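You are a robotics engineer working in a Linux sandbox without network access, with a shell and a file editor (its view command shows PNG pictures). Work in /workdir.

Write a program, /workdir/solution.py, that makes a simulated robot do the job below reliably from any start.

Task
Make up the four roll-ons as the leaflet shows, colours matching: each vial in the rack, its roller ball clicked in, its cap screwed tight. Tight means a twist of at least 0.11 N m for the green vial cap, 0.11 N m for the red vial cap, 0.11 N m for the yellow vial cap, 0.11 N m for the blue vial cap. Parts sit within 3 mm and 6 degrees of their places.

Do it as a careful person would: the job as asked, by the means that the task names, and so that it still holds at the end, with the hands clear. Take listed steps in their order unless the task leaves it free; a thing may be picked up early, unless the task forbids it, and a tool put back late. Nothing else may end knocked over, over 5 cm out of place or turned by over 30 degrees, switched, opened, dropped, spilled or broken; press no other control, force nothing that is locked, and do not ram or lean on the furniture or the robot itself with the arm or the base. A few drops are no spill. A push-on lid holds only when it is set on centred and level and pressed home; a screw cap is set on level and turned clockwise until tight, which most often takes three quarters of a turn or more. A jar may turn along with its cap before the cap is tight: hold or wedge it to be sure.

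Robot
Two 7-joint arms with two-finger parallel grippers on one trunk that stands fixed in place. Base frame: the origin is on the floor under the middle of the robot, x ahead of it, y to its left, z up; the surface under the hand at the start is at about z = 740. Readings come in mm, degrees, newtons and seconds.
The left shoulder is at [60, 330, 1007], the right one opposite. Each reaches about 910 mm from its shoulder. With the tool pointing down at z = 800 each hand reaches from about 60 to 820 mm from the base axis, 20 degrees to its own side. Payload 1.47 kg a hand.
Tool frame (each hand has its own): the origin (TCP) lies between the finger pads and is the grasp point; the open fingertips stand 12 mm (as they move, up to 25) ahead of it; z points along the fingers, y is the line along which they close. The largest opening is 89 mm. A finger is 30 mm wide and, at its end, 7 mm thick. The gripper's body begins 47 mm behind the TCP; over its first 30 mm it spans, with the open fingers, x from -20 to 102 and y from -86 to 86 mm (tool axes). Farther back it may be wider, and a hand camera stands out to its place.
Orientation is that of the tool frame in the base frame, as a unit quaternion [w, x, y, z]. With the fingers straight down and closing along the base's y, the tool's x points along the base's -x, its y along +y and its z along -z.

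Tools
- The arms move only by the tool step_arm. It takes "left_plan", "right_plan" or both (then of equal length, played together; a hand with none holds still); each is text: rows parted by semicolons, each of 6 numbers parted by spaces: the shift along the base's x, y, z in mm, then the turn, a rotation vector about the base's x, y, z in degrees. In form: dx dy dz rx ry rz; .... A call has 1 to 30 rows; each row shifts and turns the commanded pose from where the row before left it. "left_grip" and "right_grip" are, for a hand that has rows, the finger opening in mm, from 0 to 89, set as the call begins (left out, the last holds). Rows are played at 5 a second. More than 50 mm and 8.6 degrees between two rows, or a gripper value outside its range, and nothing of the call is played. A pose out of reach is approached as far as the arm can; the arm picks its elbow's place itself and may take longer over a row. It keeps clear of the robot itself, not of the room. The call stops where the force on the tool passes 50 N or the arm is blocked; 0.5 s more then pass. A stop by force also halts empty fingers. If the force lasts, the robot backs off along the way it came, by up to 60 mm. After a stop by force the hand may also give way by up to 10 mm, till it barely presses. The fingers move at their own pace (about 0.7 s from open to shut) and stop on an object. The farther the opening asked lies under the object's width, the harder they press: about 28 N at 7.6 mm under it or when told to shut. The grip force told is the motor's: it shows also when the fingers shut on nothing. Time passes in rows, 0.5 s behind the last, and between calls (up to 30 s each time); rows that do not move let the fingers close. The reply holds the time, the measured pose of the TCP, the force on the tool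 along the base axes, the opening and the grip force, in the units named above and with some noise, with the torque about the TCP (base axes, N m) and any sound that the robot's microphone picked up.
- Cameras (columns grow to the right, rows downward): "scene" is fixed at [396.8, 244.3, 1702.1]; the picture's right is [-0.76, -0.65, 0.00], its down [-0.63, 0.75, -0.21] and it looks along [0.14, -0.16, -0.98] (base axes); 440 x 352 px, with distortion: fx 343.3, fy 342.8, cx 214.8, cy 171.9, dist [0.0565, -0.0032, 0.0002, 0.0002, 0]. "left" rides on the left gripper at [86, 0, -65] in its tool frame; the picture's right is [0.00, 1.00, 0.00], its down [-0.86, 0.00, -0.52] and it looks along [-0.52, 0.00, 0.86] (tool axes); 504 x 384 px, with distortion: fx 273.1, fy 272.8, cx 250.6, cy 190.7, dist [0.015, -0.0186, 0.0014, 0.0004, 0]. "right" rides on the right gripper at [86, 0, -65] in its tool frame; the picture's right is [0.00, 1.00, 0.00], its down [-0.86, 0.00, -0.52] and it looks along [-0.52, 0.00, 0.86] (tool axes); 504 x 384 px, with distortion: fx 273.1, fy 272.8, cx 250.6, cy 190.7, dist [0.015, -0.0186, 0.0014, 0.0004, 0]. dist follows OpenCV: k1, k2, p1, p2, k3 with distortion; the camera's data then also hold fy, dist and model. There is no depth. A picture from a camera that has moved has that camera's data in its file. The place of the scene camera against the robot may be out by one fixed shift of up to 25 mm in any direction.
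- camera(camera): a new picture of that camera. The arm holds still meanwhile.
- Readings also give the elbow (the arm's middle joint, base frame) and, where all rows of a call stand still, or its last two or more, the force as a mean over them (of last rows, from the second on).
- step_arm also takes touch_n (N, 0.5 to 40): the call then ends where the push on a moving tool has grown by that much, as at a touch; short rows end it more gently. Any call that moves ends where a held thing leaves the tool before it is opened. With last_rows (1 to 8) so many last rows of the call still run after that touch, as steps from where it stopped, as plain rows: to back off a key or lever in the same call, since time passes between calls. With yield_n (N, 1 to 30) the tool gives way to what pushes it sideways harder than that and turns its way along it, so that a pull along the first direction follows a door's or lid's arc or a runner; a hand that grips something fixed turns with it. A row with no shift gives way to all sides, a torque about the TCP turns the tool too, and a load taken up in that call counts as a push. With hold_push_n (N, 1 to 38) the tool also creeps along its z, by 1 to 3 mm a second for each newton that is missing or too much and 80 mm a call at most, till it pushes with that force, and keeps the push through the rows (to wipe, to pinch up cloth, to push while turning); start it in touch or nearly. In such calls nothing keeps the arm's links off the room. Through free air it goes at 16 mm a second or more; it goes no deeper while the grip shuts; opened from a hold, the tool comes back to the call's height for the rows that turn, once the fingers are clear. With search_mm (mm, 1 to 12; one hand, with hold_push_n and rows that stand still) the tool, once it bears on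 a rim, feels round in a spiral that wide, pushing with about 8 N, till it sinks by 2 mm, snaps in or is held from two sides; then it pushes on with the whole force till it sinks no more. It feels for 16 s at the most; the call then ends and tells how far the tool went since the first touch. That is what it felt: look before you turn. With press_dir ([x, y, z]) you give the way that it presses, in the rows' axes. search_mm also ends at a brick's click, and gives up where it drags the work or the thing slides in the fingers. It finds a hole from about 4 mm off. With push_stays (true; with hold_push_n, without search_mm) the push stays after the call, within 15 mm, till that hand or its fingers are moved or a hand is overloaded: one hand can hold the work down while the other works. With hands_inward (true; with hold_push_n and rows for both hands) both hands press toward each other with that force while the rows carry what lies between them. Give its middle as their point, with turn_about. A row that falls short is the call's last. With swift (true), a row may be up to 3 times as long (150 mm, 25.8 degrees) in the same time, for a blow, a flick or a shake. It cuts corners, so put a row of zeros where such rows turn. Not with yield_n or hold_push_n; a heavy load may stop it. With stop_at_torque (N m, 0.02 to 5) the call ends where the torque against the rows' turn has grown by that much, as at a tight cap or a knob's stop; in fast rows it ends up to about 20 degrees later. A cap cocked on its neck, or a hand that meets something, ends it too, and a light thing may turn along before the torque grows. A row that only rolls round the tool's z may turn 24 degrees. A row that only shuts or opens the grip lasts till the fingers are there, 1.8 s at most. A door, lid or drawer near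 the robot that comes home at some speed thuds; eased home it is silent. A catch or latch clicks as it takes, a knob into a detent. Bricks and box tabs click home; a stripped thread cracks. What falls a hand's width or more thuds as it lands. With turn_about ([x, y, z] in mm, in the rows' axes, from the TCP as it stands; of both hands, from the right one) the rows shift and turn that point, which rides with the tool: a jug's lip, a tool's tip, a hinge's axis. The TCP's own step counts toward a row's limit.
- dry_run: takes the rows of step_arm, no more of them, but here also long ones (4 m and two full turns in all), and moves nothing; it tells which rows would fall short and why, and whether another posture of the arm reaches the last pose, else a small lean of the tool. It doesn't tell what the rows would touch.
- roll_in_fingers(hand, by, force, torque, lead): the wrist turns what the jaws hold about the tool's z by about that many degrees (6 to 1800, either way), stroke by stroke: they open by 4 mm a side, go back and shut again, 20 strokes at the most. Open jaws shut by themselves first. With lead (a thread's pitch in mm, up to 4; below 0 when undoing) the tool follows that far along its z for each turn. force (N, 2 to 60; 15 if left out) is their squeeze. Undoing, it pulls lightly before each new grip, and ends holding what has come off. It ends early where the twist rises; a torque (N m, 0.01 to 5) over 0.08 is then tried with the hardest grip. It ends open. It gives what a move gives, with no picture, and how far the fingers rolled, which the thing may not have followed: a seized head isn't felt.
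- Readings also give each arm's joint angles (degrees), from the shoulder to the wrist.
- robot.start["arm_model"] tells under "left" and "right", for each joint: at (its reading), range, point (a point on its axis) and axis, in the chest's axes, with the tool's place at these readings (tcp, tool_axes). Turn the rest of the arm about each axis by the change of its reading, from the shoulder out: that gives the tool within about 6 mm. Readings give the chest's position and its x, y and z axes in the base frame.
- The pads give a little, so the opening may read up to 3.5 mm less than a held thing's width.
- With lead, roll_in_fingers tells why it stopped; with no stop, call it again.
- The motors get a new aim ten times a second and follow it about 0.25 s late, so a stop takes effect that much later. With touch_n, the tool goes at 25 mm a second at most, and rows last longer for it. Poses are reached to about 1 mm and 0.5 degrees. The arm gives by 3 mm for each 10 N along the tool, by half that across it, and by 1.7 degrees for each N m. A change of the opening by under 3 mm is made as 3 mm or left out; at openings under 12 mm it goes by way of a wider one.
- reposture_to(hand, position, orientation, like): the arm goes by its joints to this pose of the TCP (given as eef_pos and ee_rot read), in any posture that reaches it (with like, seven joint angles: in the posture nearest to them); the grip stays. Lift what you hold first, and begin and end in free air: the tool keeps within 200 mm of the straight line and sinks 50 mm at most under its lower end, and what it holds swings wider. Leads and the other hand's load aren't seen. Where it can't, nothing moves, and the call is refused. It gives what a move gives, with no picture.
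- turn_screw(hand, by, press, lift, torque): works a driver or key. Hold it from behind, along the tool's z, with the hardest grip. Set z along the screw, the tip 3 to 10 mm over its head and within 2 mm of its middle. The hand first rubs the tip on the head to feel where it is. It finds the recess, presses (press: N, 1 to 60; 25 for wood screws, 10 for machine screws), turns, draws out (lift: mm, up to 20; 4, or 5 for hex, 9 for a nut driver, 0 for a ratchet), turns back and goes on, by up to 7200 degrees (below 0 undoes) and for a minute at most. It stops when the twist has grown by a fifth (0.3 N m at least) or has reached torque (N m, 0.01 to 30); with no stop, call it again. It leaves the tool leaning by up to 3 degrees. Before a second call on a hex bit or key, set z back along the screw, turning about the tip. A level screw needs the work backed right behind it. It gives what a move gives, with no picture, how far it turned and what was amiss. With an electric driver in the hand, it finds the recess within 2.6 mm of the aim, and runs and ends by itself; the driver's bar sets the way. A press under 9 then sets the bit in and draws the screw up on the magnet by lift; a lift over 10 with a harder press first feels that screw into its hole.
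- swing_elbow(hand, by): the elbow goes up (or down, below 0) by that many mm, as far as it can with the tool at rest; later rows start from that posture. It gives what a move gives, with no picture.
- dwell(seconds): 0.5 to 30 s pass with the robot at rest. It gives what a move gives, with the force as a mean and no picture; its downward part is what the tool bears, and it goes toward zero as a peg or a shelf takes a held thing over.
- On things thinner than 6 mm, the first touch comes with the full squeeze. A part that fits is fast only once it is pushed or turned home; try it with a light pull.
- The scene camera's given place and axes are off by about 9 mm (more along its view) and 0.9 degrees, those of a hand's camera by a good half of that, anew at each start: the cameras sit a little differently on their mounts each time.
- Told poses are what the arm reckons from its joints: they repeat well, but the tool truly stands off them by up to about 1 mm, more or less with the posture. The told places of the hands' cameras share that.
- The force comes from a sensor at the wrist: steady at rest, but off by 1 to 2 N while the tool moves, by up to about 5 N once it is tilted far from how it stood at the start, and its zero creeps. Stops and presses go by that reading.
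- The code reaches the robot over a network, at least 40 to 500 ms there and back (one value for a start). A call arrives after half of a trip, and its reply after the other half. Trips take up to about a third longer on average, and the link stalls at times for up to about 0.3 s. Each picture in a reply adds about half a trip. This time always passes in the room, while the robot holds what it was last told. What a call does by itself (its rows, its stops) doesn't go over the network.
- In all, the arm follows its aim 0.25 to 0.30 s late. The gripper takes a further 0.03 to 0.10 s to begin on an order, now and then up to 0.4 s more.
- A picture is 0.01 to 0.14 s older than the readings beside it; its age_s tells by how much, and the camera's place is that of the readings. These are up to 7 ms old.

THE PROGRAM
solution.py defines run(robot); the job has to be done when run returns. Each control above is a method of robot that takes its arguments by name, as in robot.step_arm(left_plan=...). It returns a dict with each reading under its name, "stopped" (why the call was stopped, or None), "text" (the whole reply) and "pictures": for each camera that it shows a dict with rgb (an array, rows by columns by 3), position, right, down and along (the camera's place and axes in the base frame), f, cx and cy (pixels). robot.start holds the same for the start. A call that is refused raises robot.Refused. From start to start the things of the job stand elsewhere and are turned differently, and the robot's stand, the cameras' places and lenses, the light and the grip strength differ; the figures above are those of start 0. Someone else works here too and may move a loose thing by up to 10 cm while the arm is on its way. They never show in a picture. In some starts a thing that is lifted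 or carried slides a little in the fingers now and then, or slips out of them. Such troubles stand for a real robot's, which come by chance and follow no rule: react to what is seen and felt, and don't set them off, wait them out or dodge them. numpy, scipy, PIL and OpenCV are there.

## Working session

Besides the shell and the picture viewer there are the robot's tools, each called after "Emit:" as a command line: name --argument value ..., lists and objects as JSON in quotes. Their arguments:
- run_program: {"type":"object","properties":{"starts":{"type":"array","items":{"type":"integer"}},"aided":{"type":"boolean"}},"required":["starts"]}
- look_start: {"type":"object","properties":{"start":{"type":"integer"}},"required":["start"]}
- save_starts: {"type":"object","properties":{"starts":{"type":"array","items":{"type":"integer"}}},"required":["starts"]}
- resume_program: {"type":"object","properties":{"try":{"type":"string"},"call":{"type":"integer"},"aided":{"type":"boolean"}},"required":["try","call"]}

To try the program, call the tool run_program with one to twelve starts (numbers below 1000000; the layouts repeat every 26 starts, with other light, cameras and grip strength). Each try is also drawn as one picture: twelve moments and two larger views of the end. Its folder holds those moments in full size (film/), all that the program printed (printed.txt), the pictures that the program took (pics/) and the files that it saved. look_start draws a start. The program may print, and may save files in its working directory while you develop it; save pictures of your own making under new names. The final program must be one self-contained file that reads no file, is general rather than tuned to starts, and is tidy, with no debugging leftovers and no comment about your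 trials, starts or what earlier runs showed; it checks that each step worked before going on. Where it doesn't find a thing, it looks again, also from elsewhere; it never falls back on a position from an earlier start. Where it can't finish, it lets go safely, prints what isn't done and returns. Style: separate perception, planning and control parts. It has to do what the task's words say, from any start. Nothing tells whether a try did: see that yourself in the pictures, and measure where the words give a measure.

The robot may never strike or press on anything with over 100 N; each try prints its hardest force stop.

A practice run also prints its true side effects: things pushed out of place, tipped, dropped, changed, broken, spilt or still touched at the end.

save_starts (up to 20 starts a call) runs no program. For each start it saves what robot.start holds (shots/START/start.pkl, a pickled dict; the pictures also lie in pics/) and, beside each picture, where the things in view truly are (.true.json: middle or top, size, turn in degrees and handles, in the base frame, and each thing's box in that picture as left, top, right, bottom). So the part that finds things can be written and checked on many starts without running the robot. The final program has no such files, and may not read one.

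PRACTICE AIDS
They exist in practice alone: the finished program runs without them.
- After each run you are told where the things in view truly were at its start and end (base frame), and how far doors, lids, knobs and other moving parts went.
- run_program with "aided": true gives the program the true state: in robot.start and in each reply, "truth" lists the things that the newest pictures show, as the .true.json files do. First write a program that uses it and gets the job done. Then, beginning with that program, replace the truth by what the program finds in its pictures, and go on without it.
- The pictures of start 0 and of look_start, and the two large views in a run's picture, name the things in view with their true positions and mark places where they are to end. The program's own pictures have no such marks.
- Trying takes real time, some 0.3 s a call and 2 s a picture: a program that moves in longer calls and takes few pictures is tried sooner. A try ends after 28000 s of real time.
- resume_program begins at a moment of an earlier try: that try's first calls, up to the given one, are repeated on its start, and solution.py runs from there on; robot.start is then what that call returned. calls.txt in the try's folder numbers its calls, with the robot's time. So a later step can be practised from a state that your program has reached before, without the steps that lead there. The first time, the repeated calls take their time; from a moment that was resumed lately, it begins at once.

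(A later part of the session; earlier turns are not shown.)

```bash
cd /workdir && cat src/f_arm.py src/g_world.py src/h_motion.py
```

```text
# ======================================================================================
# Planning: the arms
# ======================================================================================

def spins(axis, angles):
    """Rotation matrices about one axis, for an array of angles."""
    cross = np.cross(np.eye(3), axis)
    angles = np.radians(angles)[..., None, None]
    return np.eye(3) + np.sin(angles) * cross + (1 - np.cos(angles)) * (cross @ cross)


class Arm:
    """Kinematics of one arm: joints about z and y in turn, with offsets at elbow and wrist."""

    def __init__(self, model, chest):
        self.limits = np.array(model["range"], float) + (14, -14)
        self.limits[3, 1], self.limits[5] = 155, (-55, 128)     # the arm must not fold onto itself
        self.points = apply(chest, model["point"])
        self.axes = unit(model["axis"]) @ chest[:3, :3].T
        tool_axes = Rotation.from_matrix(np.transpose(model["tool_axes"])).as_matrix()
        self.tool = chest @ pose_of(tool_axes, model["tcp"])
        tool, points, links = self.forward(-np.array(model["at"], float))
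        self.axes = np.round([link @ axis for link, axis in zip(links, self.axes)])
        self.tool, self.points = tool, points
        self.shoulder = points[0]
        self.barred = []        # postures that the robot would not go to

    def forward(self, joints):
        """Tool poses, joint points and link axes for postures (joint angles come last)."""
        joints = np.asarray(joints, float)
        axes, origin, points, links = np.eye(3), np.zeros(3), [], []
        for k in range(7):
            point = np.broadcast_to(axes @ self.points[k] + origin, joints.shape[:-1] + (3,))
            axes = axes @ spins(self.axes[k], joints[..., k])
            origin = point - axes @ self.points[k]
            points.append(point)
            links.append(axes)
        tool = np.zeros(joints.shape[:-1] + (4, 4))
        tool[..., :3, :3], tool[..., 3, 3] = axes @ self.tool[:3, :3], 1
        tool[..., :3, 3] = axes @ self.tool[:3, 3] + origin
        return tool, np.stack(points, axis=-2), np.stack(links, axis=-3)

    def postures(self, tool):
        """Postures that put the tool at a pose, sampled over the last joint's angle."""
        upper, fore = self.points[3] - self.shoulder, self.points[5] - self.points[3]
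        upper, fore, sense = upper * (1, 0, 1), fore * (1, 0, 1), self.axes[0, 2]
        roll = np.tile(np.arange(-170.0, 171.0, 4.0), 2)
        branch = np.repeat([1.0, -1.0], len(roll) // 2)
        wrist_axes = tool[:3, :3] @ self.tool[:3, :3].T @ spins(self.axes[6], -roll)
        span = tool[:3, 3] - wrist_axes @ (self.tool[:3, 3] - self.points[5]) - self.shoulder
        bend = ((np.sum(span ** 2, axis=1) - upper @ upper - fore @ fore)
                / (2 * np.linalg.norm(upper) * np.linalg.norm(fore)))
        elbow = np.arccos(np.clip(bend, -1, 1)) + np.arctan2(*upper[::2]) - np.arctan2(*fore[::2])
        flat = upper + spins(Y, np.degrees(elbow)) @ fore
        cone = elbow - np.arctan2(flat[:, 0], flat[:, 2])
        line, hinge = unit(span), wrist_axes[:, :, 1]
        along = np.sum(line * hinge, axis=1)
        across = hinge - along[:, None] * line
        share = -along / (np.tan(cone) * np.linalg.norm(across, axis=1) + 1e-9)
        valid = (np.abs(bend) < 0.985) & (np.abs(share) < 1)
        side = (share[:, None] * unit(across) + np.cross(line, unit(across))
                * (branch * np.sqrt(np.maximum(1 - share ** 2, 0)))[:, None])
        forearm = np.cos(cone)[:, None] * line + np.sin(cone)[:, None] * side
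        normal = np.cross(line, side)
        fore_axes = np.stack([np.cross(normal, forearm), normal, forearm], axis=2)
        arm = fore_axes @ spins(Y, -np.degrees(elbow))
        wrist = fore_axes.transpose(0, 2, 1) @ wrist_axes
        found = []
        for flip in (1, -1):
            found.append(np.degrees(np.column_stack([
                sense * np.arctan2(flip * arm[:, 1, 2], flip * arm[:, 0, 2]),
                flip * np.arccos(np.clip(arm[:, 2, 2], -1, 1)),
                sense * np.arctan2(flip * arm[:, 2, 1], -flip * arm[:, 2, 0]), elbow,
                sense * np.arctan2(-wrist[:, 0, 1], wrist[:, 1, 1]),
                np.arctan2(-wrist[:, 2, 0], wrist[:, 2, 2]), np.radians(roll)]))[valid])
        found = np.vstack(found)
        return found[self.room(found) > 0]

    def room(self, joints):
        """The angle left to the nearest joint limit."""
        return np.min(np.minimum(joints - self.limits[:, 0], self.limits[:, 1] - joints), axis=-1)

    def strain(self, joints):
        """A cost, comparable to degrees of travel, of postures near the limits or with a low elbow."""
        room = np.minimum(joints - self.limits[:, 0], self.limits[:, 1] - joints)
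        return (40 * np.sum(ramp(room, 25, 0) ** 2, axis=-1) + 60 * ramp(joints[..., 3], 55, 33) ** 2
                + 60 * ramp(np.abs(joints[..., 1]), 50, 100) + 40 * ramp(np.abs(joints[..., 5]), 25, 0)
                + self.aversion(joints))

    def aversion(self, joints):
        return sum(400 * ramp(np.abs(joints - barred).max(axis=-1), 40, 15) for barred in self.barred)

    def follow(self, joints, pose):
        """The nearest postures that take the tool on to a pose, and by how much they miss it."""
        for _ in range(4):
            tool, points, links = self.forward(joints)
            axes = np.einsum("nkij,kj->nki", links, self.axes)
            slopes = np.concatenate([np.cross(axes, tool[:, None, :3, 3] - points) / 200, axes], axis=2)
            tilt = np.cross(tool[:, :3, :3], pose[:3, :3], axisa=1, axisb=0).sum(axis=1) / 2
            miss = np.concatenate([(pose[:3, 3] - tool[:, :3, 3]) / 200, tilt], axis=1)
            normal = slopes.transpose(0, 2, 1) @ slopes + 1e-3 * np.eye(6)
            joints = joints + np.degrees(slopes @ np.linalg.solve(normal, miss[..., None]))[..., 0]
        return joints, 200 * np.linalg.norm(miss, axis=1)

    LINK_RADII = np.array([65.0] * 3 + [75.0] + [60.0] * 2 + [46.0] * 5 + [46.0] * 2 + [42.0] * 3)

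    def links(self, joints):
        """Centres of spheres that cover the arm, up to the gripper."""
        tool, points, links = self.forward(joints)
        elbow, wrist, forearm = points[..., 3, :], points[..., 5, :], links[..., 3, :, 2]
        tcp, ahead = tool[..., :3, 3], tool[..., :3, 2]
        centres = [self.shoulder + share * (elbow - self.shoulder) for share in (0.25, 0.5, 0.75, 1)]
        centres += [wrist - back * forearm for back in (290, 235, 180, 135, 90, 45, 0)]
        centres += [wrist + share * (tcp - 247 * ahead - wrist) for share in (0.5, 1)]
        centres += [tcp - back * ahead for back in (215, 185, 155)]
        return np.stack(centres, axis=-2)


# ======================================================================================
# Planning: what stands where
# ======================================================================================

@dataclass
class Solid:
    """A box or a cylinder about its pose's z, grown on all sides by a skin."""
    pose: np.ndarray
    half: np.ndarray
    round: bool = False
    skin: float = 0.0

    def distances(self, points):
        local = np.abs((points - self.pose[:3, 3]) @ self.pose[:3, :3])
        if self.round:
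            local = np.stack([np.hypot(local[..., 0], local[..., 1]), local[..., 2]], axis=-1)
        excess = local - (self.half[1:] if self.round else self.half)
        outside = np.sqrt(np.sum(np.maximum(excess, 0) ** 2, axis=-1))
        return outside + np.minimum(excess.max(axis=-1), 0) - self.skin

    def corners(self):
        return apply(self.pose, Segment(-1, 1, 1, PLAIN, not self.round).outline() * self.half)

    def may_hide(self, point, eye):
        """Whether the solid may stand between an eye and a point."""
        away = self.distances(point + np.eye(3)) - self.distances(point - np.eye(3))
        return unit(away) @ (eye - point) + self.distances(point) < 0


def block(pose, low, high):
    low, high = np.array(low, float), np.array(high, float)
    return Solid(pose @ shift((low + high) / 2), (high - low) / 2)


def clearance(solids, centres, radii, enough=60.0):
    """The least distance, up to what is enough, between each set of spheres and the solids."""
    least = np.full(centres.shape[:-2], enough)
    points = centres.reshape(-1, 3)
    middle = (points.min(axis=0) + points.max(axis=0)) / 2
    reach = distance(points.max(axis=0), middle) + np.max(radii) + enough
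    for solid in solids:
        if solid.distances(middle) < reach:
            least = np.minimum(least, np.min(solid.distances(centres) - radii, axis=-1))
    return least


def solids_of(part):
    return [Solid(part.pose @ shift((low + high) / 2 * Z), np.array([radius, radius, (high - low) / 2]), not square)
            for low, high, radius, square in part.kind.bulk]


class World:
    """What has been seen so far."""

    def __init__(self):
        self.board = self.leaflet = self.rack = None
        self.parts = {(kind, colour): Part(kind, colour) for kind in KINDS for colour in COLOURS}

    def known(self, without=()):
        return [part for part in self.parts.values() if part.pose is not None and part not in without]

    def seat(self, part):
        """The pose in which a part is to end."""
        if part.kind is VIAL:
            return self.rack @ shift((POCKET_X[part.colour], POCKET_Y, -POCKET_DEPTH))
        return self.parts[VIAL, part.colour].pose @ shift(part.kind.seat_height * Z)

    def is_at_seat(self, part):
        if part.kind is not VIAL and not self.parts[VIAL, part.colour].seated:
            return False
        seat, kind = self.seat(part), part.kind
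        *aside, above = apply(inverse(seat), part.middle) - kind.length / 2 * Z
        upright = angle_between(part.pose[:3, 2], seat[:3, 2]) < 30
        return upright and np.hypot(*aside) < kind.radius and abs(above - kind.proud) < 5

    def stack(self, colour):
        """The seated parts of one roll-on, from the bottom up."""
        return [self.parts[kind, colour] for kind in KINDS if self.parts[kind, colour].seated]

    def move_rack(self, pose):
        for part in self.known():
            if part.seated:
                part.pose = pose @ inverse(self.rack) @ part.pose
        self.rack = pose

    def ground(self, points, spread=0.0):
        """The height of the rack, board or table under points, or within a spread of them."""
        height = TABLE_Z
        for pose, size in ((self.board, BOARD_SIZE), (self.rack, RACK_SIZE)):
            local = apply(inverse(pose), points)
            height = np.where(np.all(np.abs(local[..., :2]) < size[:2] / 2 + spread, axis=-1),
                              apply(pose, local * (1, 1, 0))[..., 2], height)
        return height

    def ground_solids(self, cover=0.0):
        """The table, raised by a cover for whatever may stand on it, and the board."""
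        solids = [block(shift(TABLE_Z * Z), (-2000, -2000, -200), (2000, 2000, cover))]
        if self.board is not None:
            solids.append(Solid(self.board @ shift(-BOARD_SIZE[2] / 2 * Z), BOARD_SIZE / 2))
        return solids

    def rack_solids(self):
        return [] if self.rack is None else [Solid(self.rack @ shift(-RACK_SIZE[2] / 2 * Z), RACK_SIZE / 2)]

    def fixtures(self):
        """The large things on the table and the bounds of the work place."""
        if self.board is None:
            return []
        spot = shift(np.append(self.board[:2, 3], TABLE_Z))
        leaflet, width = self.leaflet, LEAFLET_WIDTH / 2 + 3
        if leaflet is None:
            leaflet, width = self.board @ shift((BOARD_SIZE[0] / 2 + 20, 0, -BOARD_SIZE[2])), width + 110
        return self.rack_solids() + [
            block(leaflet @ LEAFLET_FACE, (-LEAFLET_SLOPE / 2 - 40, -width, -60), (LEAFLET_SLOPE / 2 + 5, width, 0)),
            block(spot, (-2000, -900, 0), (2000, -590, 2000)),      # side wall
            block(spot, (330, -2000, 0), (700, 2000, 2000)),        # back wall
            block(spot, (-90, 540, 0), (400, 1500, 155)),           # sideboard
            block(spot, (40, -600, 0), (300, -435, 100)),           # the corner with the laundry
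            *(Solid(self.board @ shift(socket), np.array([10.0, 10, 5]), True) for socket in SOCKETS)]

    def obstacles(self, without=()):
        return self.fixtures() + [solid for part in self.known(without) for solid in solids_of(part)]

    def may_hold_a_part(self, points):
        """Whether points lie over the table near the board, and in none of the large things."""
        near = np.all(np.abs(apply(inverse(self.board), points)) < (420, 560, 110), axis=-1)
        return near & (clearance(self.ground_solids() + self.fixtures(), points[..., None, :], 0) > 3)


# ======================================================================================
# Planning: postures, routes and viewpoints
# ======================================================================================

class Setback(Exception):
    """A step did not go as planned; the job looks again and tries anew."""


class NoWay(Setback):
    """Nothing has moved, for want of a free way."""


class Refusal(Setback):
    """The robot would not make a move."""


def travel(start, postures):
    """A cost, in degrees, of moving between postures."""
    change = np.abs(postures - start) * (1, 1.3, 1, 1.3, 0.7, 0.7, 0.4)
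    return change.max(axis=-1) + 0.2 * change.sum(axis=-1)


def placed_spheres(pose, spheres):
    return np.column_stack([apply(pose, spheres[:, :3]), spheres[:, 3]])


class Mover:
    """Plans the free moves of one arm among solids, with its fingers at one opening."""

    MARGIN = 14.0       # kept at the ends of a free move; it grows toward the middle

    def __init__(self, arm, solids, gap, load=None):
        self.arm, self.solids = arm, solids
        self.hand = gripper_spheres(round(gap), coarse=True)
        if load is not None:
            self.hand = np.vstack([self.hand, load])

    def hand_clearance(self, tools):
        return clearance(self.solids, apply_each(tools, self.hand[:, :3]), self.hand[:, 3])

    def arm_clearance(self, postures):
        links = self.arm.links(postures)
        column = Solid(shift(self.arm.shoulder - 120 * Z), np.array([70.0, 70, 170]), True)
        return np.minimum(clearance(self.solids, links, Arm.LINK_RADII),
                          np.min(column.distances(links[..., 8:, :]) - 90, axis=-1))

    def clearance(self, postures):
        return np.minimum(self.arm_clearance(postures), self.hand_clearance(self.arm.forward(postures)[0]))

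    def postures(self, path):
        """Postures at the first pose from which the arm can follow a path, and their costs."""
        first = self.arm.postures(path[0])[::2]
        joints, costs = first, np.zeros(len(first))
        for step, pose in enumerate(path):
            if not len(first):
                break
            miss = 0.0
            if step:
                joints, miss = self.arm.follow(joints, pose)
            room = self.arm_clearance(joints)
            costs = np.maximum(costs, self.arm.strain(joints) + 3 * np.maximum(45 - room, 0)
                               + 1.5 * np.maximum(travel(first, joints) - 30, 0))
            good = (room > self.MARGIN) & (miss < 1) & (self.arm.room(joints) > -5) & (joints[:, 3] > 33)
            first, joints, costs = first[good], joints[good], costs[good]
        return first, costs

    def is_free(self, chain):
        """Whether the straight joint moves through a chain of postures keep clear."""
        way = np.vstack([np.linspace(a, b, int(np.abs(b - a).max() / 3) + 2)
                         for a, b in itertools.pairwise(chain)])
        room = self.clearance(way)
        gone = np.minimum(*(np.abs(way - end).max(axis=1) for end in (way[0], way[-1])))
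        needed = np.interp(gone, (0, 25), (min(self.MARGIN, room[0], room[-1]) - 3, 2 * self.MARGIN))
        return bool(np.all(room > needed)) and not np.any(self.arm.aversion(way[gone > 25]) >= 400)

    def raised(self, joints, most):
        """A nearby posture with the tool higher and a little nearer to the shoulder."""
        tool = self.arm.forward(joints)[0]
        inward = unit((self.arm.shoulder - tool[:3, 3]) * (1, 1, 0))
        rise = np.clip(1030 - tool[2, 3], 0, most)
        for pull in (0.0, 0.5, 1.2):
            found, miss = self.arm.follow(joints[None], shift(rise * (Z + pull * inward)) @ tool)
            if miss[0] < 5 and self.arm.room(found)[0] > 0 and found[0, 3] > 36:
                return found[0]
        return joints

    def route(self, start, goal):
        """A chain of postures from start to goal that is no higher than need be, or None."""
        if self.is_free([start, goal]):
            return self.legs([start, goal])
        for rise in (55, 130):
            first, last = self.raised(start, rise), self.raised(goal, rise)
            for vias in ([first], [last], [first, last]):
                if self.is_free([start, *vias, goal]):
                    return self.legs([start, *vias, goal])
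        noise = np.random.default_rng(0).normal(size=(400, 7)) * np.linspace(8, 45, 400)[:, None]
        vias = (first + last) / 2 + noise
        vias = vias[(self.arm.room(vias) > 0) & (vias[:, 3] > 36)]
        vias = vias[self.clearance(vias) > 3 * self.MARGIN] if len(vias) else vias
        for via in vias[:40]:
            for chain in ([start, via, goal], [start, first, via, last, goal]):
                if self.is_free(chain):
                    return self.legs(chain)
        return None

    def legs(self, chain):
        """The chain cut up until the tool runs nearly straight on each leg."""
        stops = []
        for start, end in itertools.pairwise(chain):
            tools = self.arm.forward(np.linspace(start, end, 13))[0][:, :3, 3]
            astray = np.linalg.norm(tools - np.linspace(tools[0], tools[-1], 13), axis=1).max()
            sunk = min(tools[0, 2], tools[-1, 2]) - tools[:, 2].min()
            if astray > 110 or sunk > 30:
                stops += self.legs([start, (start + end) / 2, end])
            elif np.abs(end - start).max() > 0.2:
                stops.append(end)
        return stops

    def cheapest_route(self, start, postures, costs):
        """The route to the cheapest of these postures that has one."""
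        for index in np.argsort(costs + travel(start, postures))[:6]:
            route = self.route(start, postures[index])
            if route is not None:
                return route
        raise NoWay("there is no free way for the arm")

    def viewpoint(self, start, target, reach, merit, pitches=(-25, -12, 0, 15)):
        """A route to a pose whose camera looks at the target; merit(tool, sight) lowers the cost."""
        options = []
        for yaw, pitch, far in itertools.product(range(0, 360, 20), pitches, (1.0, 1.3)):
            tool = hand_pose((0, 0, 0), yaw, pitch)
            camera = tool @ CAMERA_MOUNT
            tool = shift(target - far * reach * camera[:3, 2] - camera[:3, 3]) @ tool
            options.append((tool, camera[:3, 2], far))
        tools = np.array([tool for tool, _, _ in options])
        room = self.hand_clearance(tools)
        steps = np.linspace(25, 0.7 * reach, 10)[:, None]
        sights = np.array([target - steps * sight for _, sight, _ in options])
        in_sight = clearance(self.solids[1:], sights, np.zeros(1))      # the first is the table
        ranked = []
        for (tool, sight, far), hand_room, sight_room in zip(options, room, in_sight):
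            postures = self.arm.postures(tool)[::2] if hand_room > 1.3 * self.MARGIN else []
            if len(postures):
                cost = 400 * (far - 1) + 300 * ramp(sight_room, 13, 0) - merit(tool, sight)
                ranked.append((cost + np.min(travel(start, postures) + self.arm.strain(postures)), cost, tool))
        found, costs = [np.zeros((0, 7))], [np.zeros(0)]
        for _, cost, tool in sorted(ranked, key=lambda entry: entry[0]):
            postures, strains = self.postures([tool])
            found.append(postures)
            costs.append(strains + cost)
            if sum(len(p) > 0 for p in found) >= 6:
                break
        return self.cheapest_route(start, np.vstack(found), np.concatenate(costs))
```

```bash
cd /workdir && cat src/i_transfer.py src/j_control.py
```

```text
# ======================================================================================
# Planning: grasps and transfers
# ======================================================================================

COVER = 82.0            # free moves keep above this layer over the table, where things may stand
RELEASE = 10.0          # how much wider than a part the fingers open to let it go
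SLANTS = (0, 15, 30, 45, 60, 74, 82, 90, 98, 106, 120, 135, 150, 165, 180)      # of the tool to a part's axis


@dataclass
class Approach:
    """Tool poses on a straight line from free air down to the work, and the opening for it."""
    path: np.ndarray
    opening: float
    cost: float
    part: Part

    @property
    def way_out(self):
        return unit(self.path[0, :3, 3] - self.path[-1, :3, 3])


@dataclass
class Transfer:
    """How a hand is to pick a part up, and where to lay it if it cannot go home in that grasp."""
    hand: str
    pick: Approach
    stopover: np.ndarray = None


@contextlib.contextmanager
def supposing(parts, pose):
    """Gives parts another pose, or none, for a while."""
    poses = [part.pose for part in parts]
    for part in parts:
        part.pose = pose
    try:
        yield
    finally:
        for part, before in zip(parts, poses):
            part.pose = before


def on_pads(points, tools, gap):
    """How far inside the outline of the pads some points lie, for each of several tool poses."""
    local = (points - tools[..., None, :3, 3]) @ tools[..., :3, :3]
    excess = np.stack([np.abs(local[..., 0]) - PAD_HALF_WIDTH, local[..., 2] - fingertip(gap)], axis=-1) + 4
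    return 4 - np.linalg.norm(np.maximum(excess, 0), axis=-1) - np.minimum(excess.max(axis=-1), 0)


def firmness(kind, grasps):
    """For tool poses in a part's frame, the share of a firm grasp that the pads get of it."""
    inside = on_pads(np.arange(kind.hold[0] + 0.25, kind.hold[1], 0.5)[:, None] * Z, grasps, kind.width)
    return np.minimum(0.5 * np.sum(ramp(inside, 0.5, 3), axis=-1) / kind.firm_length, 1)


def span(kind, grasp):
    """The opening at which the fingers meet a part, with the tool at this pose in its frame."""
    return round(np.ptp(np.vstack([segment.outline() for segment in kind.segments]) @ grasp[:3, 1]))


def spins_of(kind, pose):
    """Turns about a part's axis that leave it as it is, the first with its x as high as can be."""
    if kind.square:
        return np.arange(0.0, 360, 90)
    return heading_of(pose[2]) + np.array([-10, 10, *range(0, 360, 20)])


def side_grasps(part, world, homeward):
    """Tool poses that hold a loose part by its sides, clear of the ground, with their costs."""
    kind, tip, found = part.kind, fingertip(part.kind.width), []
    spheres = np.vstack([gripper_spheres(kind.width), gripper_spheres(kind.width + 12)])
    lows = np.arange(kind.lowest_pad if homeward else -24.0, kind.hold[1], 1.5)
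    for spin, slant in itertools.product(spins_of(kind, part.pose), SLANTS):
        grasp = hand_pose((0, 0, 0), spin, slant) @ shift((min(kind.radius, 11) - tip) * Z)
        tool = part.pose @ grasp
        tilt, roll = angle_between(tool[:3, 2], -Z), abs(angle_between(tool[:3, 1], Z) - 90)
        if tilt > 62 or roll > 22:
            continue
        lowest = apply(grasp, [(x, 0, tip - 4) for x in (4 - PAD_HALF_WIDTH, PAD_HALF_WIDTH - 4)])[:, 2].min() - 4
        tools = np.array([part.pose @ shift((low - lowest) * Z) @ grasp for low in lows])
        fingers = apply_each(tools, spheres[spheres[:, 3] < 7, :3])
        sunk = np.max(world.ground(fingers, 5.0) + 1.0 + spheres[spheres[:, 3] < 7, 3] - fingers[..., 2], axis=1)
        tools[:, :3, 3] += np.maximum(sunk, 0)[:, None] * upward(tool) / upward(tool)[2]
        firm = firmness(kind, inverse(part.pose) @ tools)
        aside = np.abs(apply(inverse(part.pose), apply_each(tools, (tip - 8) * Z[None])[:, 0])[:, 2] - np.mean(kind.hold))
        costs = 250 * (1 - firm) + 1.5 * tilt + 4 * roll + 0.3 * aside + np.where(firm < 0.3 + 0.3 * homeward, np.inf, 0)
        for _ in range(1 if homeward and kind is ROLLER else 4):
            best = costs.argmin()
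            if np.isfinite(costs[best]):
                found += [(costs[best], tools[best]), (costs[best], tools[best] @ turn(180 * Z))]
            costs[max(best - 1, 0):best + 2] = np.inf
    return found


def end_grasps(part, world):
    """Tool poses that hold a lying part by its two ends, with their costs."""
    axis, length, found = part.pose[:3, 2], part.kind.length, []
    spheres = np.vstack([gripper_spheres(length), gripper_spheres(length + 7)])
    spheres = spheres[spheres[:, 3] < 7]
    risk = 200 if part.kind is ROLLER else 40       # a roller may skid on its ball and spring out
    offsets = [shift((aside, 0, depth - fingertip(length))) for aside in range(-11, 12) for depth in (3, 4, 5, 6)]
    for tilt, skew in itertools.product(range(-60, 61, 15), (0, -15, 15, -30, 30)) if abs(axis[2]) < 0.3 else ():
        closing = apply(turn(skew * Z), axis)
        tools = turn(tilt * closing, part.middle) @ frame(closing[2] * closing - Z, closing, part.middle) @ offsets
        inside = on_pads(apply(part.pose, np.outer((6, length - 6), Z)), tools, length).min(axis=1)
        centres = apply_each(tools, spheres[:, :3])
        room = np.minimum(clearance(world.obstacles([part]), centres, spheres[:, 3], 8.0) - 0.8,
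                          4 * clearance(world.ground_solids(), centres, spheres[:, 3], 8.0))
        costs = risk + 1.5 * abs(tilt) + 3 * abs(skew) + 100 * ramp(inside, 6, 2) ** 2 + 100 * ramp(room, 5, 0) ** 2
        best = np.argmin(np.where((inside > 2) & (room > 0), costs, np.inf))
        if inside[best] > 2 and room[best] > 0:
            found += [(costs[best], tools[best]), (costs[best], tools[best] @ turn(180 * Z))]
    return found


def grasps(part, world, homeward):
    """Tool poses for a loose part, with their costs, the cheapest first; what has failed comes late."""
    found = side_grasps(part, world, homeward) + ([] if homeward else end_grasps(part, world))
    return sorted(((cost + 120 * sum(distance(tool[:3, 3], other[:3, 3]) < 6 for other in part.failed), tool)
                   for cost, tool in found), key=lambda entry: entry[0])


class Planner:
    """Plans for one arm at a time, while the other rests in a known posture."""

    def __init__(self, world, arms, resting):
        self.world, self.arms, self.resting = world, arms, resting

    def idle_arm(self, hand):
        other = HANDS[1 - HANDS.index(hand)]
        arm, joints = self.arms[other], self.resting[other]
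        spheres = np.vstack([
            np.column_stack([arm.links(joints), Arm.LINK_RADII]),
            placed_spheres(arm.forward(joints)[0], np.array([(20, 0, -70, 110), (0, 0, -10, 60)])),
            (*(arm.shoulder - 60 * Z), 90), (*(arm.shoulder - 190 * Z), 90)])
        return [Solid(shift(sphere[:3]), np.zeros(3), skin=sphere[3] + 15) for sphere in spheres]

    def mover(self, hand, gap, part=None, grasp=None, cover=COVER):
        """A mover for a hand that holds the part, if any, with the tool at this pose in the part's frame."""
        load = None if grasp is None else placed_spheres(inverse(grasp), part.kind.spheres)
        solids = self.world.ground_solids(cover) + self.world.obstacles([part]) + self.idle_arm(hand)
        return Mover(self.arms[hand], solids, gap, load)

    def approach(self, tool, way_out, gaps, part=None, grasp=None):
        """The straight way to a tool pose, if the hand has room on it at each opening; else None."""
        obstacles, room = self.world.obstacles([part]), np.inf
        line = np.array([shift(rise * way_out) @ tool for rise in (0, 4, 9, 15, 23, 33, 45, 60, 80)])
        for gap in gaps:
            spheres = gripper_spheres(round(gap))
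            centres, radii = apply_each(line, spheres[:, :3]), spheres[:, 3] + 3 * (spheres[:, 3] > 7)
            room = min(room, clearance(obstacles, centres, radii, 10.0).min())
            if room < 0.8 or clearance(self.world.ground_solids(), centres[:2], radii, 10.0).min() < -0.3:
                return None
        spheres = gripper_spheres(round(max(gaps)), coarse=True)
        if grasp is not None:
            spheres = np.vstack([spheres, placed_spheres(inverse(grasp), part.kind.spheres)])
        rises = np.arange(40.0, 150.0, 5.0)
        centres = apply(tool, spheres[:, :3]) + rises[:, None, None] * way_out
        free = clearance(self.world.ground_solids(COVER) + obstacles, centres, spheres[:, 3]) >= Mover.MARGIN - 2
        if not free.any():
            return None
        path = np.array([shift(rise * way_out) @ tool for rise in np.linspace(rises[free.argmax()], 0, 4)])
        return Approach(path, max(gaps), 120 * ramp(room, 5, 0.8) ** 2 + 20 * ramp(room, 10, 5), part)

    def postures(self, hand, approach):
        """Postures at the top of an approach from which the arm can follow it, with their costs."""
        postures, costs = self.mover(hand, approach.opening, approach.part, cover=0.0).postures(approach.path)
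        return postures, costs + approach.cost

    def best(self, hand, approaches, enough=4):
        """The cheapest of some approaches that the arm can follow, and its cost; or None."""
        found = []
        for approach in sorted(filter(None, approaches), key=lambda approach: approach.cost):
            costs = self.postures(hand, approach)[1]
            if len(costs):
                found.append((approach, costs.min()))
            if sum(cost < 90 for _, cost in found) >= enough:
                break
        return min(found, key=lambda entry: entry[1], default=None)

    def pick(self, part, tool):
        """The approach to a grasp, with the fingers as wide as there is room for; or None."""
        options, grasp = [], inverse(part.pose) @ tool
        width = span(part.kind, grasp)
        for spare, cost in ((16, 0), (11, 20), (7, 70), (5, 140)):
            option = self.approach(tool, upward(tool), (width + spare, width), part, grasp)
            if option is not None:
                options.append(replace(option, cost=option.cost + cost))
                if option.cost < 20:
                    break
        return min(options, key=lambda option: option.cost, default=None)

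    def deliveries(self, part, grasp, goal, way_out):
        """The approaches by which a part in a grasp can be brought to a pose and let go."""
        width, kind = span(part.kind, grasp), part.kind
        spins = spins_of(kind, goal) - (0 if kind.square else heading_of(np.cross(grasp[:3, 1], Z)))
        tools = [goal @ turn(spin * Z) @ grasp for spin in spins]
        return [self.approach(tool, way_out, (width + RELEASE, width), part, grasp)
                for tool in tools if tool[2, 2] < 0.2 and abs(tool[:3, 1] @ way_out) < 0.1]

    def set_downs(self, part, grasp, goal):
        """Deliveries to a resting place; where the fingers would meet the ground first, to just above it."""
        for height in (0.5, 3, 6):
            found = [replace(approach, cost=approach.cost + 10 * height)
                     for approach in self.deliveries(part, grasp, shift(height * Z) @ goal, Z) if approach]
            if found:
                break
        return found

    def homecomings(self, part, grasp):
        seat = self.world.seat(part)
        return self.deliveries(part, grasp, seat, seat[:3, 2])

    def direct(self, part, enough=3):
        """The cheapest transfer that takes a part home in one grasp, or None."""
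        found, endings = [], {}
        for cost, tool in grasps(part, self.world, homeward=True):
            if len(found) >= enough or (found and cost > min(total for total, _ in found)):
                break
            grasp = inverse(part.pose) @ tool
            shape = (*np.round(grasp[2], 1), round(np.hypot(*grasp[:2, 3])))
            for hand, (pick, pick_cost) in self.picks(part, tool):
                if (hand, shape) not in endings:
                    endings[hand, shape] = self.best(hand, self.homecomings(part, grasp))
                if endings[hand, shape] is not None:
                    found.append((cost + pick_cost + endings[hand, shape][1], Transfer(hand, pick)))
        return min(found, key=lambda entry: entry[0], default=(0, None))

    def picks(self, part, tool):
        """The hands that can get to a grasp, each with its approach and the cost."""
        hands = [hand for hand in HANDS if len(self.arms[hand].postures(tool))]
        pick = self.pick(part, tool) if hands else None
        return [(hand, way) for hand in hands for way in [self.best(hand, [pick])] if way is not None]

    def free_spots(self, part, count=3):
        """Places with room around them, on the board or the table, that both hands reach well."""
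        spots = np.array([(x, y, 0.0) for x in range(350, 661, 15) for y in range(-240, 241, 15)])
        spots[:, 2] = self.world.ground(spots)
        ring = (part.kind.length / 2 + 22) * np.array([level(heading) for heading in range(0, 360, 30)])
        even = np.all(self.world.ground(spots[:, None] + ring) == spots[:, 2:], axis=1)
        room = clearance(self.world.obstacles([part]), spots[:, None] + 10 * Z, part.kind.length / 2, 90.0)
        reach = np.max([np.linalg.norm((spots - arm.shoulder)[:, :2], axis=1) for arm in self.arms.values()], axis=0)
        costs = np.where(even & (room > 30), np.maximum(reach, 560) - 2 * room + 0.1 * np.abs(spots[:, 0] - 440), np.inf)
        chosen = []
        while len(chosen) < count and np.isfinite(costs.min()):
            chosen.append(spots[costs.argmin()])
            costs[np.linalg.norm(spots - chosen[-1], axis=1) < 70] = np.inf
        return chosen

    def stopovers(self, part, standing):
        """Poses in which a part could rest on its way."""
        kind, poses = part.kind, []
        for spot in self.free_spots(part):
            if standing:
                poses += [shift(spot) @ turn(yaw * Z) for yaw in (0, 30, 60)[:1 + 2 * kind.square]]
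            else:
                poses += [frame(level(heading), Z, spot + kind.radius * Z) @ shift(-kind.length / 2 * Z)
                          for heading in (180, 135, 225, 90, 270, 45, 315, 0)]
        return poses

    def holds(self, part, enough):
        """Ways to pick a part up in any grasp, as cost, hand and approach, the cheapest first."""
        holds = []
        for cost, tool in grasps(part, self.world, homeward=False):
            holds += [(cost + way[1], hand, way[0]) for hand, way in self.picks(part, tool)]
            if len(holds) >= enough:
                break
        return sorted(holds, key=lambda hold: hold[0])

    def indirect(self, part):
        """A transfer to a resting place from which the part can go home, or None."""
        goals = (self.stopovers(part, True) if part.kind is VIAL else []) + self.stopovers(part, False)
        leads_home = functools.cache(lambda rank: self.direct_from(part, goals[rank]))
        ways = itertools.product(self.holds(part, 14), range(len(goals)))
        for (_, hand, pick), rank in sorted(ways, key=lambda way: way[0][0] + 8 * way[1]):
            grasp = inverse(part.pose) @ pick.path[-1]
            if self.best(hand, self.set_downs(part, grasp, goals[rank])) and leads_home(rank):
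                return Transfer(hand, pick, goals[rank])
        return None

    def direct_from(self, part, pose):
        with supposing([part], pose):
            return self.direct(part, enough=1)[1] is not None

    def transfer(self, part):
        cost, transfer = self.direct(part)
        if transfer is None or cost > 330 or transfer.pick.cost > 100:
            transfer = min(filter(None, (transfer, self.indirect(part))), default=None,
                           key=lambda way: way.pick.cost + 50 * (way.stopover is not None) + cost / 4 * (way is transfer))
        return transfer

    def obstacle_to(self, part):
        """The loose part whose removal does most to free another, or None."""
        def cost_without(others):
            with supposing(others, None):
                return min([cost for cost, _, _ in self.holds(part, 4)] + [1000])

        near = [other for other in self.world.known([part])
                if not other.seated and distance(other.middle, part.middle) < 150 and self.holds(other, 1)]
        if not near or cost_without(near) > cost_without([]) - 20:
            return None
        return min(near, key=lambda other: cost_without([other]) + 0.2 * distance(other.middle, part.middle))

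    def overhead(self, part, height, gaps):
        """The hand and approach that put the TCP over a seated part, at this height in its frame."""
        approaches = [self.approach(part.pose @ hand_pose(height * Z, yaw), part.pose[:3, 2], gaps, part)
                      for yaw in range(0, 360, 20)]
        options = []
        for hand, approach in itertools.product(HANDS, filter(None, approaches)):
            postures, costs = self.postures(hand, approach)
            costs = costs + 3 * np.maximum(np.abs(postures[:, 6]) - 50, 0)      # the wrist is to turn both ways
            options += [(costs.min(), hand, approach, postures, costs)] if len(costs) else []
        if not options:
            raise Setback(f"no hand gets over the {part}")
        return min(options, key=lambda option: option[0])[1:]


# ======================================================================================
# Control
# ======================================================================================

class Control:
    """The robot's calls, with its latest readings and the pose that each hand was told."""

    def __init__(self, robot):
        self.robot, self.readings = robot, robot.start
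        self.aims = {hand: self.tool(hand) for hand in HANDS}
        self.sounds = []
        chest = pose_of(np.transpose(robot.start["chest axes"]), robot.start["chest position"])
        self.arms = {hand: Arm(robot.start["arm_model"][hand], chest) for hand in HANDS}

    def tool(self, hand):
        axes = Rotation.from_quat(np.roll(self.readings[f"{hand}_ee_rot"], -1)).as_matrix()
        return pose_of(axes, self.readings[f"{hand}_eef_pos"])

    def joints(self, hand):
        return np.array(self.readings[f"{hand}_joint angles"], float)

    def gap(self, hand):
        return float(self.readings[f"{hand}_finger_gap"])

    def force(self, hand):
        return np.array(self.readings.get(f"{hand}_mean force", self.readings[f"{hand}_ft_force"]), float)

    def torque(self, hand):
        """The torque that the tool exerts about its z."""
        return float(-self.tool(hand)[:3, 2] @ self.readings[f"{hand}_moment"])

    def call(self, name, **arguments):
        try:
            self.readings = getattr(self.robot, name)(**arguments)
        except self.robot.Refused as refusal:
            raise Refusal(f"{name} was refused: {refusal}") from refusal
        if self.readings.get("heard"):
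            self.sounds.append(str(self.readings["heard"]))
        return self.readings["stopped"]

    def view(self, hand, mounts, gains, picture=None):
        picture = picture or self.robot.camera(camera=hand)["pictures"][hand]
        axes = frame(picture["along"], picture["down"])[:3, :3] @ CAMERA_MOUNT[:3, :3].T
        return View(picture, hand, pose_of(axes, self.tool(hand)[:3, 3]), self.gap(hand), mounts, gains)

    def move(self, hand, goal, stride=30.0, sweep=7.0, rest=0, grip=None, **options):
        """A straight move, in rows of at most a stride and a sweep; tells why it stopped, if so."""
        start = self.aims[hand]
        change = np.append(goal[:3, 3] - start[:3, 3], rotation_between(start, goal))
        rows = max(np.linalg.norm(change[:3]) / stride, np.linalg.norm(change[3:]) / sweep)
        rows = int(np.clip(np.ceil(rows), 1, 30 - rest))
        plan = [change / rows] * rows + [np.zeros(6)] * rest
        options[f"{hand}_plan"] = "; ".join(" ".join(f"{value:.3f}" for value in row) for row in plan)
        if grip is not None:
            options[f"{hand}_grip"] = float(grip)
        stopped = self.call("step_arm", **options)
        short = "out of reach" in self.readings["text"] and distance(self.tool(hand)[:3, 3], goal[:3, 3]) > 2
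        self.aims[hand] = self.tool(hand) if stopped or short or "hold_push_n" in options else goal
        if short and not stopped:
            raise Setback(f"the {hand} hand fell short of its goal")
        return stopped

    def move_by(self, hand, vector, **options):
        return self.move(hand, shift(vector) @ self.aims[hand], **options)

    def set_grip(self, hand, gap):
        self.move(hand, self.aims[hand], grip=gap)

    def settle(self, hand, goal, tolerance=0.45):
        """Takes out the small error that is left after a move."""
        for _ in range(3):
            tool = self.tool(hand)
            error, tilt = goal[:3, 3] - tool[:3, 3], rotation_between(tool, goal)
            if np.linalg.norm(error) < tolerance and np.linalg.norm(tilt) < 0.6:
                return
            self.move(hand, shift(error) @ turn(tilt, self.aims[hand][:3, 3]) @ self.aims[hand], rest=1)

    def roll(self, hand, angle, **options):
        """Turns what the fingers hold, stroke by stroke; tells how far they rolled."""
        self.call("roll_in_fingers", hand=hand, by=angle, **options)
        self.aims[hand] = self.tool(hand)
        return abs(float(self.readings["fingers rolled"]))

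    def follow(self, hand, route):
        for joints in route:
            self.reposture(hand, joints)

    def reposture(self, hand, joints, splits=2):
        goal = self.arms[hand].forward(joints)[0]
        try:
            stopped = self.call("reposture_to", hand=hand, position=goal[:3, 3].tolist(), like=joints.tolist(),
                                orientation=np.roll(Rotation.from_matrix(goal[:3, :3]).as_quat(), 1).tolist())
        except Refusal:
            if not splits:
                self.arms[hand].barred.append(joints)
                raise
            for stop in ((self.joints(hand) + joints) / 2, joints):
                self.reposture(hand, stop, splits - 1)
            return
        self.aims[hand] = self.tool(hand) if stopped else goal
        if stopped:
            raise Setback(f"the {hand} arm was stopped: {stopped}")
        if np.abs(self.joints(hand) - joints).max() > 40:
            raise Setback(f"the {hand} arm took another posture")
```

```bash
cd /workdir && sed -n 1,290p src/k_job.py
```

```text
# ======================================================================================
# Control: free moves and looking
# ======================================================================================

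PARKING = {"left": hand_pose((330, 340, 1070)), "right": hand_pose((330, -300, 1070))}


class Pilot:
    """Takes the arms through free air. One of them works while the other is parked."""

    def __init__(self, control, world):
        self.control, self.world, self.working = control, world, None
        self.planner = Planner(world, control.arms, {hand: control.joints(hand) for hand in HANDS})

    def go(self, hand, postures, costs, part=None, grasp=None):
        """Goes to the cheapest of some postures that the robot agrees to."""
        mover = self.planner.mover(hand, self.control.gap(hand), part, grasp)
        for _ in range(3):
            route = mover.cheapest_route(self.control.joints(hand), postures, costs + mover.arm.aversion(postures))
            with contextlib.suppress(Refusal):
                return self.control.follow(hand, route)
        raise NoWay("the robot refuses the ways that were planned")

    def park_both(self):
        for hand in HANDS:
            self.go(hand, *self.planner.mover(hand, OPEN).postures([PARKING[hand]]))
            self.planner.resting[hand] = self.control.joints(hand)

    def take_over(self, hand):
        if self.working not in (None, hand):
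            self.go(self.working, self.planner.resting[self.working][None], np.zeros(1))
        self.working = hand

    def hands_for(self, point):
        """Both hands, the one that suits a point better first."""
        bias = {"left": 90, "right": -90, None: 0}[self.working]
        return HANDS if point[1] + bias > 0 else HANDS[::-1]

    def aim_camera(self, hand, target, reach, merit):
        route = self.planner.mover(hand, OPEN).viewpoint(self.control.joints(hand), target, reach, merit)
        self.take_over(hand)
        if self.control.gap(hand) < OPEN - 5:
            self.control.set_grip(hand, OPEN)
        self.control.follow(hand, route)


class Inspector:
    """Takes pictures where they are needed, and enters what they show into the world."""

    SURE = {VIAL: 0.5, ROLLER: 0.3, CAP: 0.4}      # direction cues that settle a part's way round

    def __init__(self, control, world, pilot):
        self.control, self.world, self.pilot = control, world, pilot
        self.mounts = dict.fromkeys(HANDS, CAMERA_MOUNT)
        self.gains = dict.fromkeys(HANDS, 1.0)

    def view(self, hand, picture=None):
        return self.control.view(hand, self.mounts, self.gains[hand], picture)

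    def look(self, target, reach, earlier=(), liking=lambda tool, sight: 0, hands=None):
        """A view of a target, from another direction than the earlier ones."""
        def merit(tool, sight):
            apart = min([angle_between(sight, view.camera[:3, 2]) for view in earlier] + [45])
            return 300 * apart / 45 + liking(tool, sight)

        *others, last = hands or self.pilot.hands_for(target)
        for hand in others:
            with contextlib.suppress(Setback):
                self.pilot.aim_camera(hand, target, reach, merit)
                return self.view(hand)
        self.pilot.aim_camera(last, target, reach, merit)
        return self.view(last)

    def look_around(self, target, reach, count=2, **options):
        views = []
        for _ in range(count):
            views.append(self.look(target, reach, views, **options))
        return views

    def calibration_views(self, hand):
        views = []

        def variety(tool, sight):
            turned = [np.linalg.norm(rotation_between(view.tool, tool)) for view in views]
            tilted = [angle_between(view.tool[:3, 2], tool[:3, 2]) for view in views]
            return 4 * min(turned + [70]) + 6 * min(tilted + [25])

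        for _ in range(5):
            views.append(self.look(self.world.rack[:3, 3], 240, liking=variety, hands=[hand]))
        return views

    def overview(self, attempt):
        """Views from high up of the table before the robot, from other places at each attempt."""
        return [self.look(np.array([580, side * (100 + 60 * attempt), TABLE_Z]), 420, hands=[hand])
                for hand, side in zip(HANDS, (1, -1))]

    def survey(self, views):
        """Finds the large things, calibrates the cameras on them and finds the parts; tells whether that worked."""
        world = self.world
        self.mounts.update(dict.fromkeys(HANDS, CAMERA_MOUNT))
        world.board = find_board(views)
        world.rack = None if world.board is None else find_rack(views, world.board)
        if world.rack is None:
            return False
        near, wide = [], list(views)
        for hand, side in zip(HANDS, (1, -1)):
            near += self.calibration_views(hand)
            wide += self.look_around(apply(world.board, (10, side * 240, 0)), 360, hands=[hand])
            wide.append(self.look(apply(world.board, (100, side * 70, 0)), 300, hands=[hand]))
        self.balance(wide + near)
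        poses = calibrate(wide + near, world.board)
        if poses is None:
            return False
        world.rack, world.board = poses[RACK], poses[BOARD]
        world.leaflet = find_leaflet(wide, world.board)
        if world.leaflet is None:
            return False
        detect(wide + near, world)
        return True

    def balance(self, views):
        """Takes each camera's colour cast out of these views and of those to come."""
        rack = [solid.corners() for solid in self.world.rack_solids()]
        for hand in HANDS:
            self.gains[hand] = white_balance([view for view in views if view.hand == hand], self.world.board, rack)
        for view in views:
            view.develop(self.gains[view.hand])

    def search(self, part):
        """Looks for a part: where it was last seen, then over the board, then around it."""
        places = [apply(self.world.board, (x, y, 0)) for x, ys in (
            (70, (0, 200, -200)), (-90, (-200, 0, 200)), (0, (400, -400)), (-280, (-280, 0, 280))) for y in ys]
        if part.last_seen is not None:
            last = np.append(part.last_seen[:2], BOARD_Z)
            places = [last] + sorted(places, key=lambda place: distance(place, last))
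        for place in places:
            with contextlib.suppress(Setback):
                detect(self.look_around(place, 280, 3), self.world)
            if part.pose is not None:
                return
        raise Setback(f"the {part} is nowhere to be seen")

    def inspect(self, part):
        """Finds a loose part's exact pose from close by."""
        def liking(tool, sight):
            end_on = abs(sight @ part.pose[:3, 2])
            return 200 * ramp(end_on, 0.3, 0.7) if part.kind is CAP else 200 * ramp(end_on, 0.6, 0.3)

        if part.pose is None:
            self.search(part)
        views = [self.look(part.middle, 205, liking=liking)]
        while len(views) < 5:
            views.append(self.look(part.middle, 205, views, liking))
            cue = track_part(views, self.world, part)
            if cue is None:
                part.lose()
                raise Setback(f"the {part} is not where it was")
            if cue > self.SURE[part.kind]:
                break
        track_neighbours(views, self.world, part)
        detect(views, self.world)

    def inspect_rack(self):
        """Finds the exact poses of the rack and of what stands in it; tells how high each top part stands."""
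        world = self.world

        def liking(tool, sight):
            return 200 * ramp(sight @ world.rack[:3, 1], -0.3, 0.1)        # the labels are to show

        for reach in (240, 240, 340):
            before = world.rack
            views = self.look_around(apply(before, 25 * Z), reach, liking=liking)
            if track_rack(views, world) and distance(world.rack[:3, 3], before[:3, 3]) < 30:
                return {world.stack(colour)[-1]: track_roll_on(views, world, colour)
                        for colour in COLOURS if world.stack(colour)}
        raise Setback("the rack is not where it was")


# ======================================================================================
# Control: handling the parts
# ======================================================================================

CAP_GRASP_HEIGHT = 39.5     # of the TCP over the lower end of a cap that is screwed down
SNUG, TIGHT = 0.07, 0.18    # N m: where the quick turning of a cap ends, and the slow; 0.11 is asked for
LEAST_TURN = 200.0          # a cap that stiffens before this is cocked on its neck
SIDE_PRESS, FULL_PRESS = 30.0, 44.0     # on a roller that is held from the side, and straight on its ball


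class Handler:
    """Picks the parts up and fits them, checking each step by sight, touch or sound."""

    def __init__(self, control, world, pilot, inspector):
        self.control, self.world, self.pilot, self.inspector = control, world, pilot, inspector
        self.planner = pilot.planner
        self.part = self.grasp = None       # what the working hand holds, and the tool's pose in its frame
        self.parallax = np.zeros(3)         # how far beside its place the hand's camera shows that part
        self.source = None                  # the approach by which that was picked up
        self.top = None                     # while the hand is on an approach: where it is free again

    @property
    def hand(self):
        return self.pilot.working

    @property
    def tool(self):
        return self.control.tool(self.hand)

    def enter(self, hand, approach, postures=None):
        """Goes to the top of an approach."""
        self.pilot.take_over(hand)
        if self.part is None:
            self.control.set_grip(hand, approach.opening)
        self.pilot.go(hand, *(postures or self.planner.postures(hand, approach)), self.part, self.grasp)
        self.top = approach.path[0]
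        self.check_hold()

    def lower(self, goal, way_out, gently, beyond=0.0):
        """Lowers the tool to a goal, gently at the last; tells whether it touched something."""
        ready = shift(gently * way_out) @ goal
        if self.control.move(self.hand, ready, stride=10, touch_n=7):
            return True
        self.control.settle(self.hand, ready)
        return bool(self.control.move_by(self.hand, -(gently + beyond) * way_out, stride=1.5, touch_n=4))

    def height_over(self, goal, way_out):
        return (self.tool[:3, 3] - goal[:3, 3]) @ way_out

    def withdraw(self):
        if self.top is not None:
            top, self.top = self.top, None
            self.control.move(self.hand, top, stride=12)
            self.check_hold()

    def check_hold(self):
        """Keeps a held part's pose up to date, and notices when it has slipped out."""
        if self.part is not None:
            part, part.pose = self.part, self.tool @ inverse(self.grasp)
            if self.control.gap(self.hand) < 6:
                self.part = self.grasp = None
                part.lose()
                raise Setback(f"the {part} slipped out of the fingers")

    def release(self):
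        self.check_hold()
        self.control.set_grip(self.hand, self.control.gap(self.hand) + RELEASE)
        self.part = self.grasp = None
        self.withdraw()

    def pick_up(self, part, transfer):
        approach, known = transfer.pick, part.pose
        self.enter(transfer.hand, approach)
        seen = glance_at(self.inspector.view(self.hand), self.world, part)
        if seen is None:
            part.lose()
            raise Setback(f"the {part} has been moved")
        grasp = inverse(known) @ approach.path[-1]
        goal, part.pose = seen @ grasp, seen
        self.lower(goal, approach.way_out, 18)
        part.failed += (goal,)
        short = self.height_over(goal, approach.way_out)
        grasp = inverse(seen) @ shift(short * approach.way_out) @ goal
        if short > 2.5 and (short > 8 or firmness(part.kind, grasp) < 0.8):
            raise Setback(f"the fingers met something on their way to the {part}")
        self.control.set_grip(self.hand, 0)
        if self.control.gap(self.hand) < 6:
            self.control.set_grip(self.hand, approach.opening)
            raise Setback(f"the fingers missed the {part}")
        self.part, self.grasp, self.source, self.parallax = part, grasp, approach, np.zeros(3)
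        part.fast, part.turned = False, 0.0
        self.check_hold()
        self.parallax = -(self.slide(np.arange(-4, 4.1, 0.5)) or 0) * upward(self.tool) @ self.tool[:3, :3]
        self.withdraw()
        part.failed = ()

    def slide(self, slides):
        return slide_in_fingers(self.inspector.view(self.hand), self.world, self.part, self.parallax, slides)

    def check_grasp(self):
        """Looks at how the part sits in the fingers, and takes a slide into account."""
        part, slide = self.part, self.slide(np.arange(-2, 30.1, 0.5))
        if slide is not None and slide >= 1.5:
            part.pose = shift(-slide * upward(self.tool)) @ part.pose
            self.grasp = inverse(part.pose) @ self.tool
        if (slide is None or slide > 8 or firmness(part.kind, self.grasp) < 0.3
                or abs(self.control.gap(self.hand) - part.kind.width) > 2):
            raise Setback(f"the {part} does not sit in the fingers as it should")

    def put_down(self, goals=()):
```

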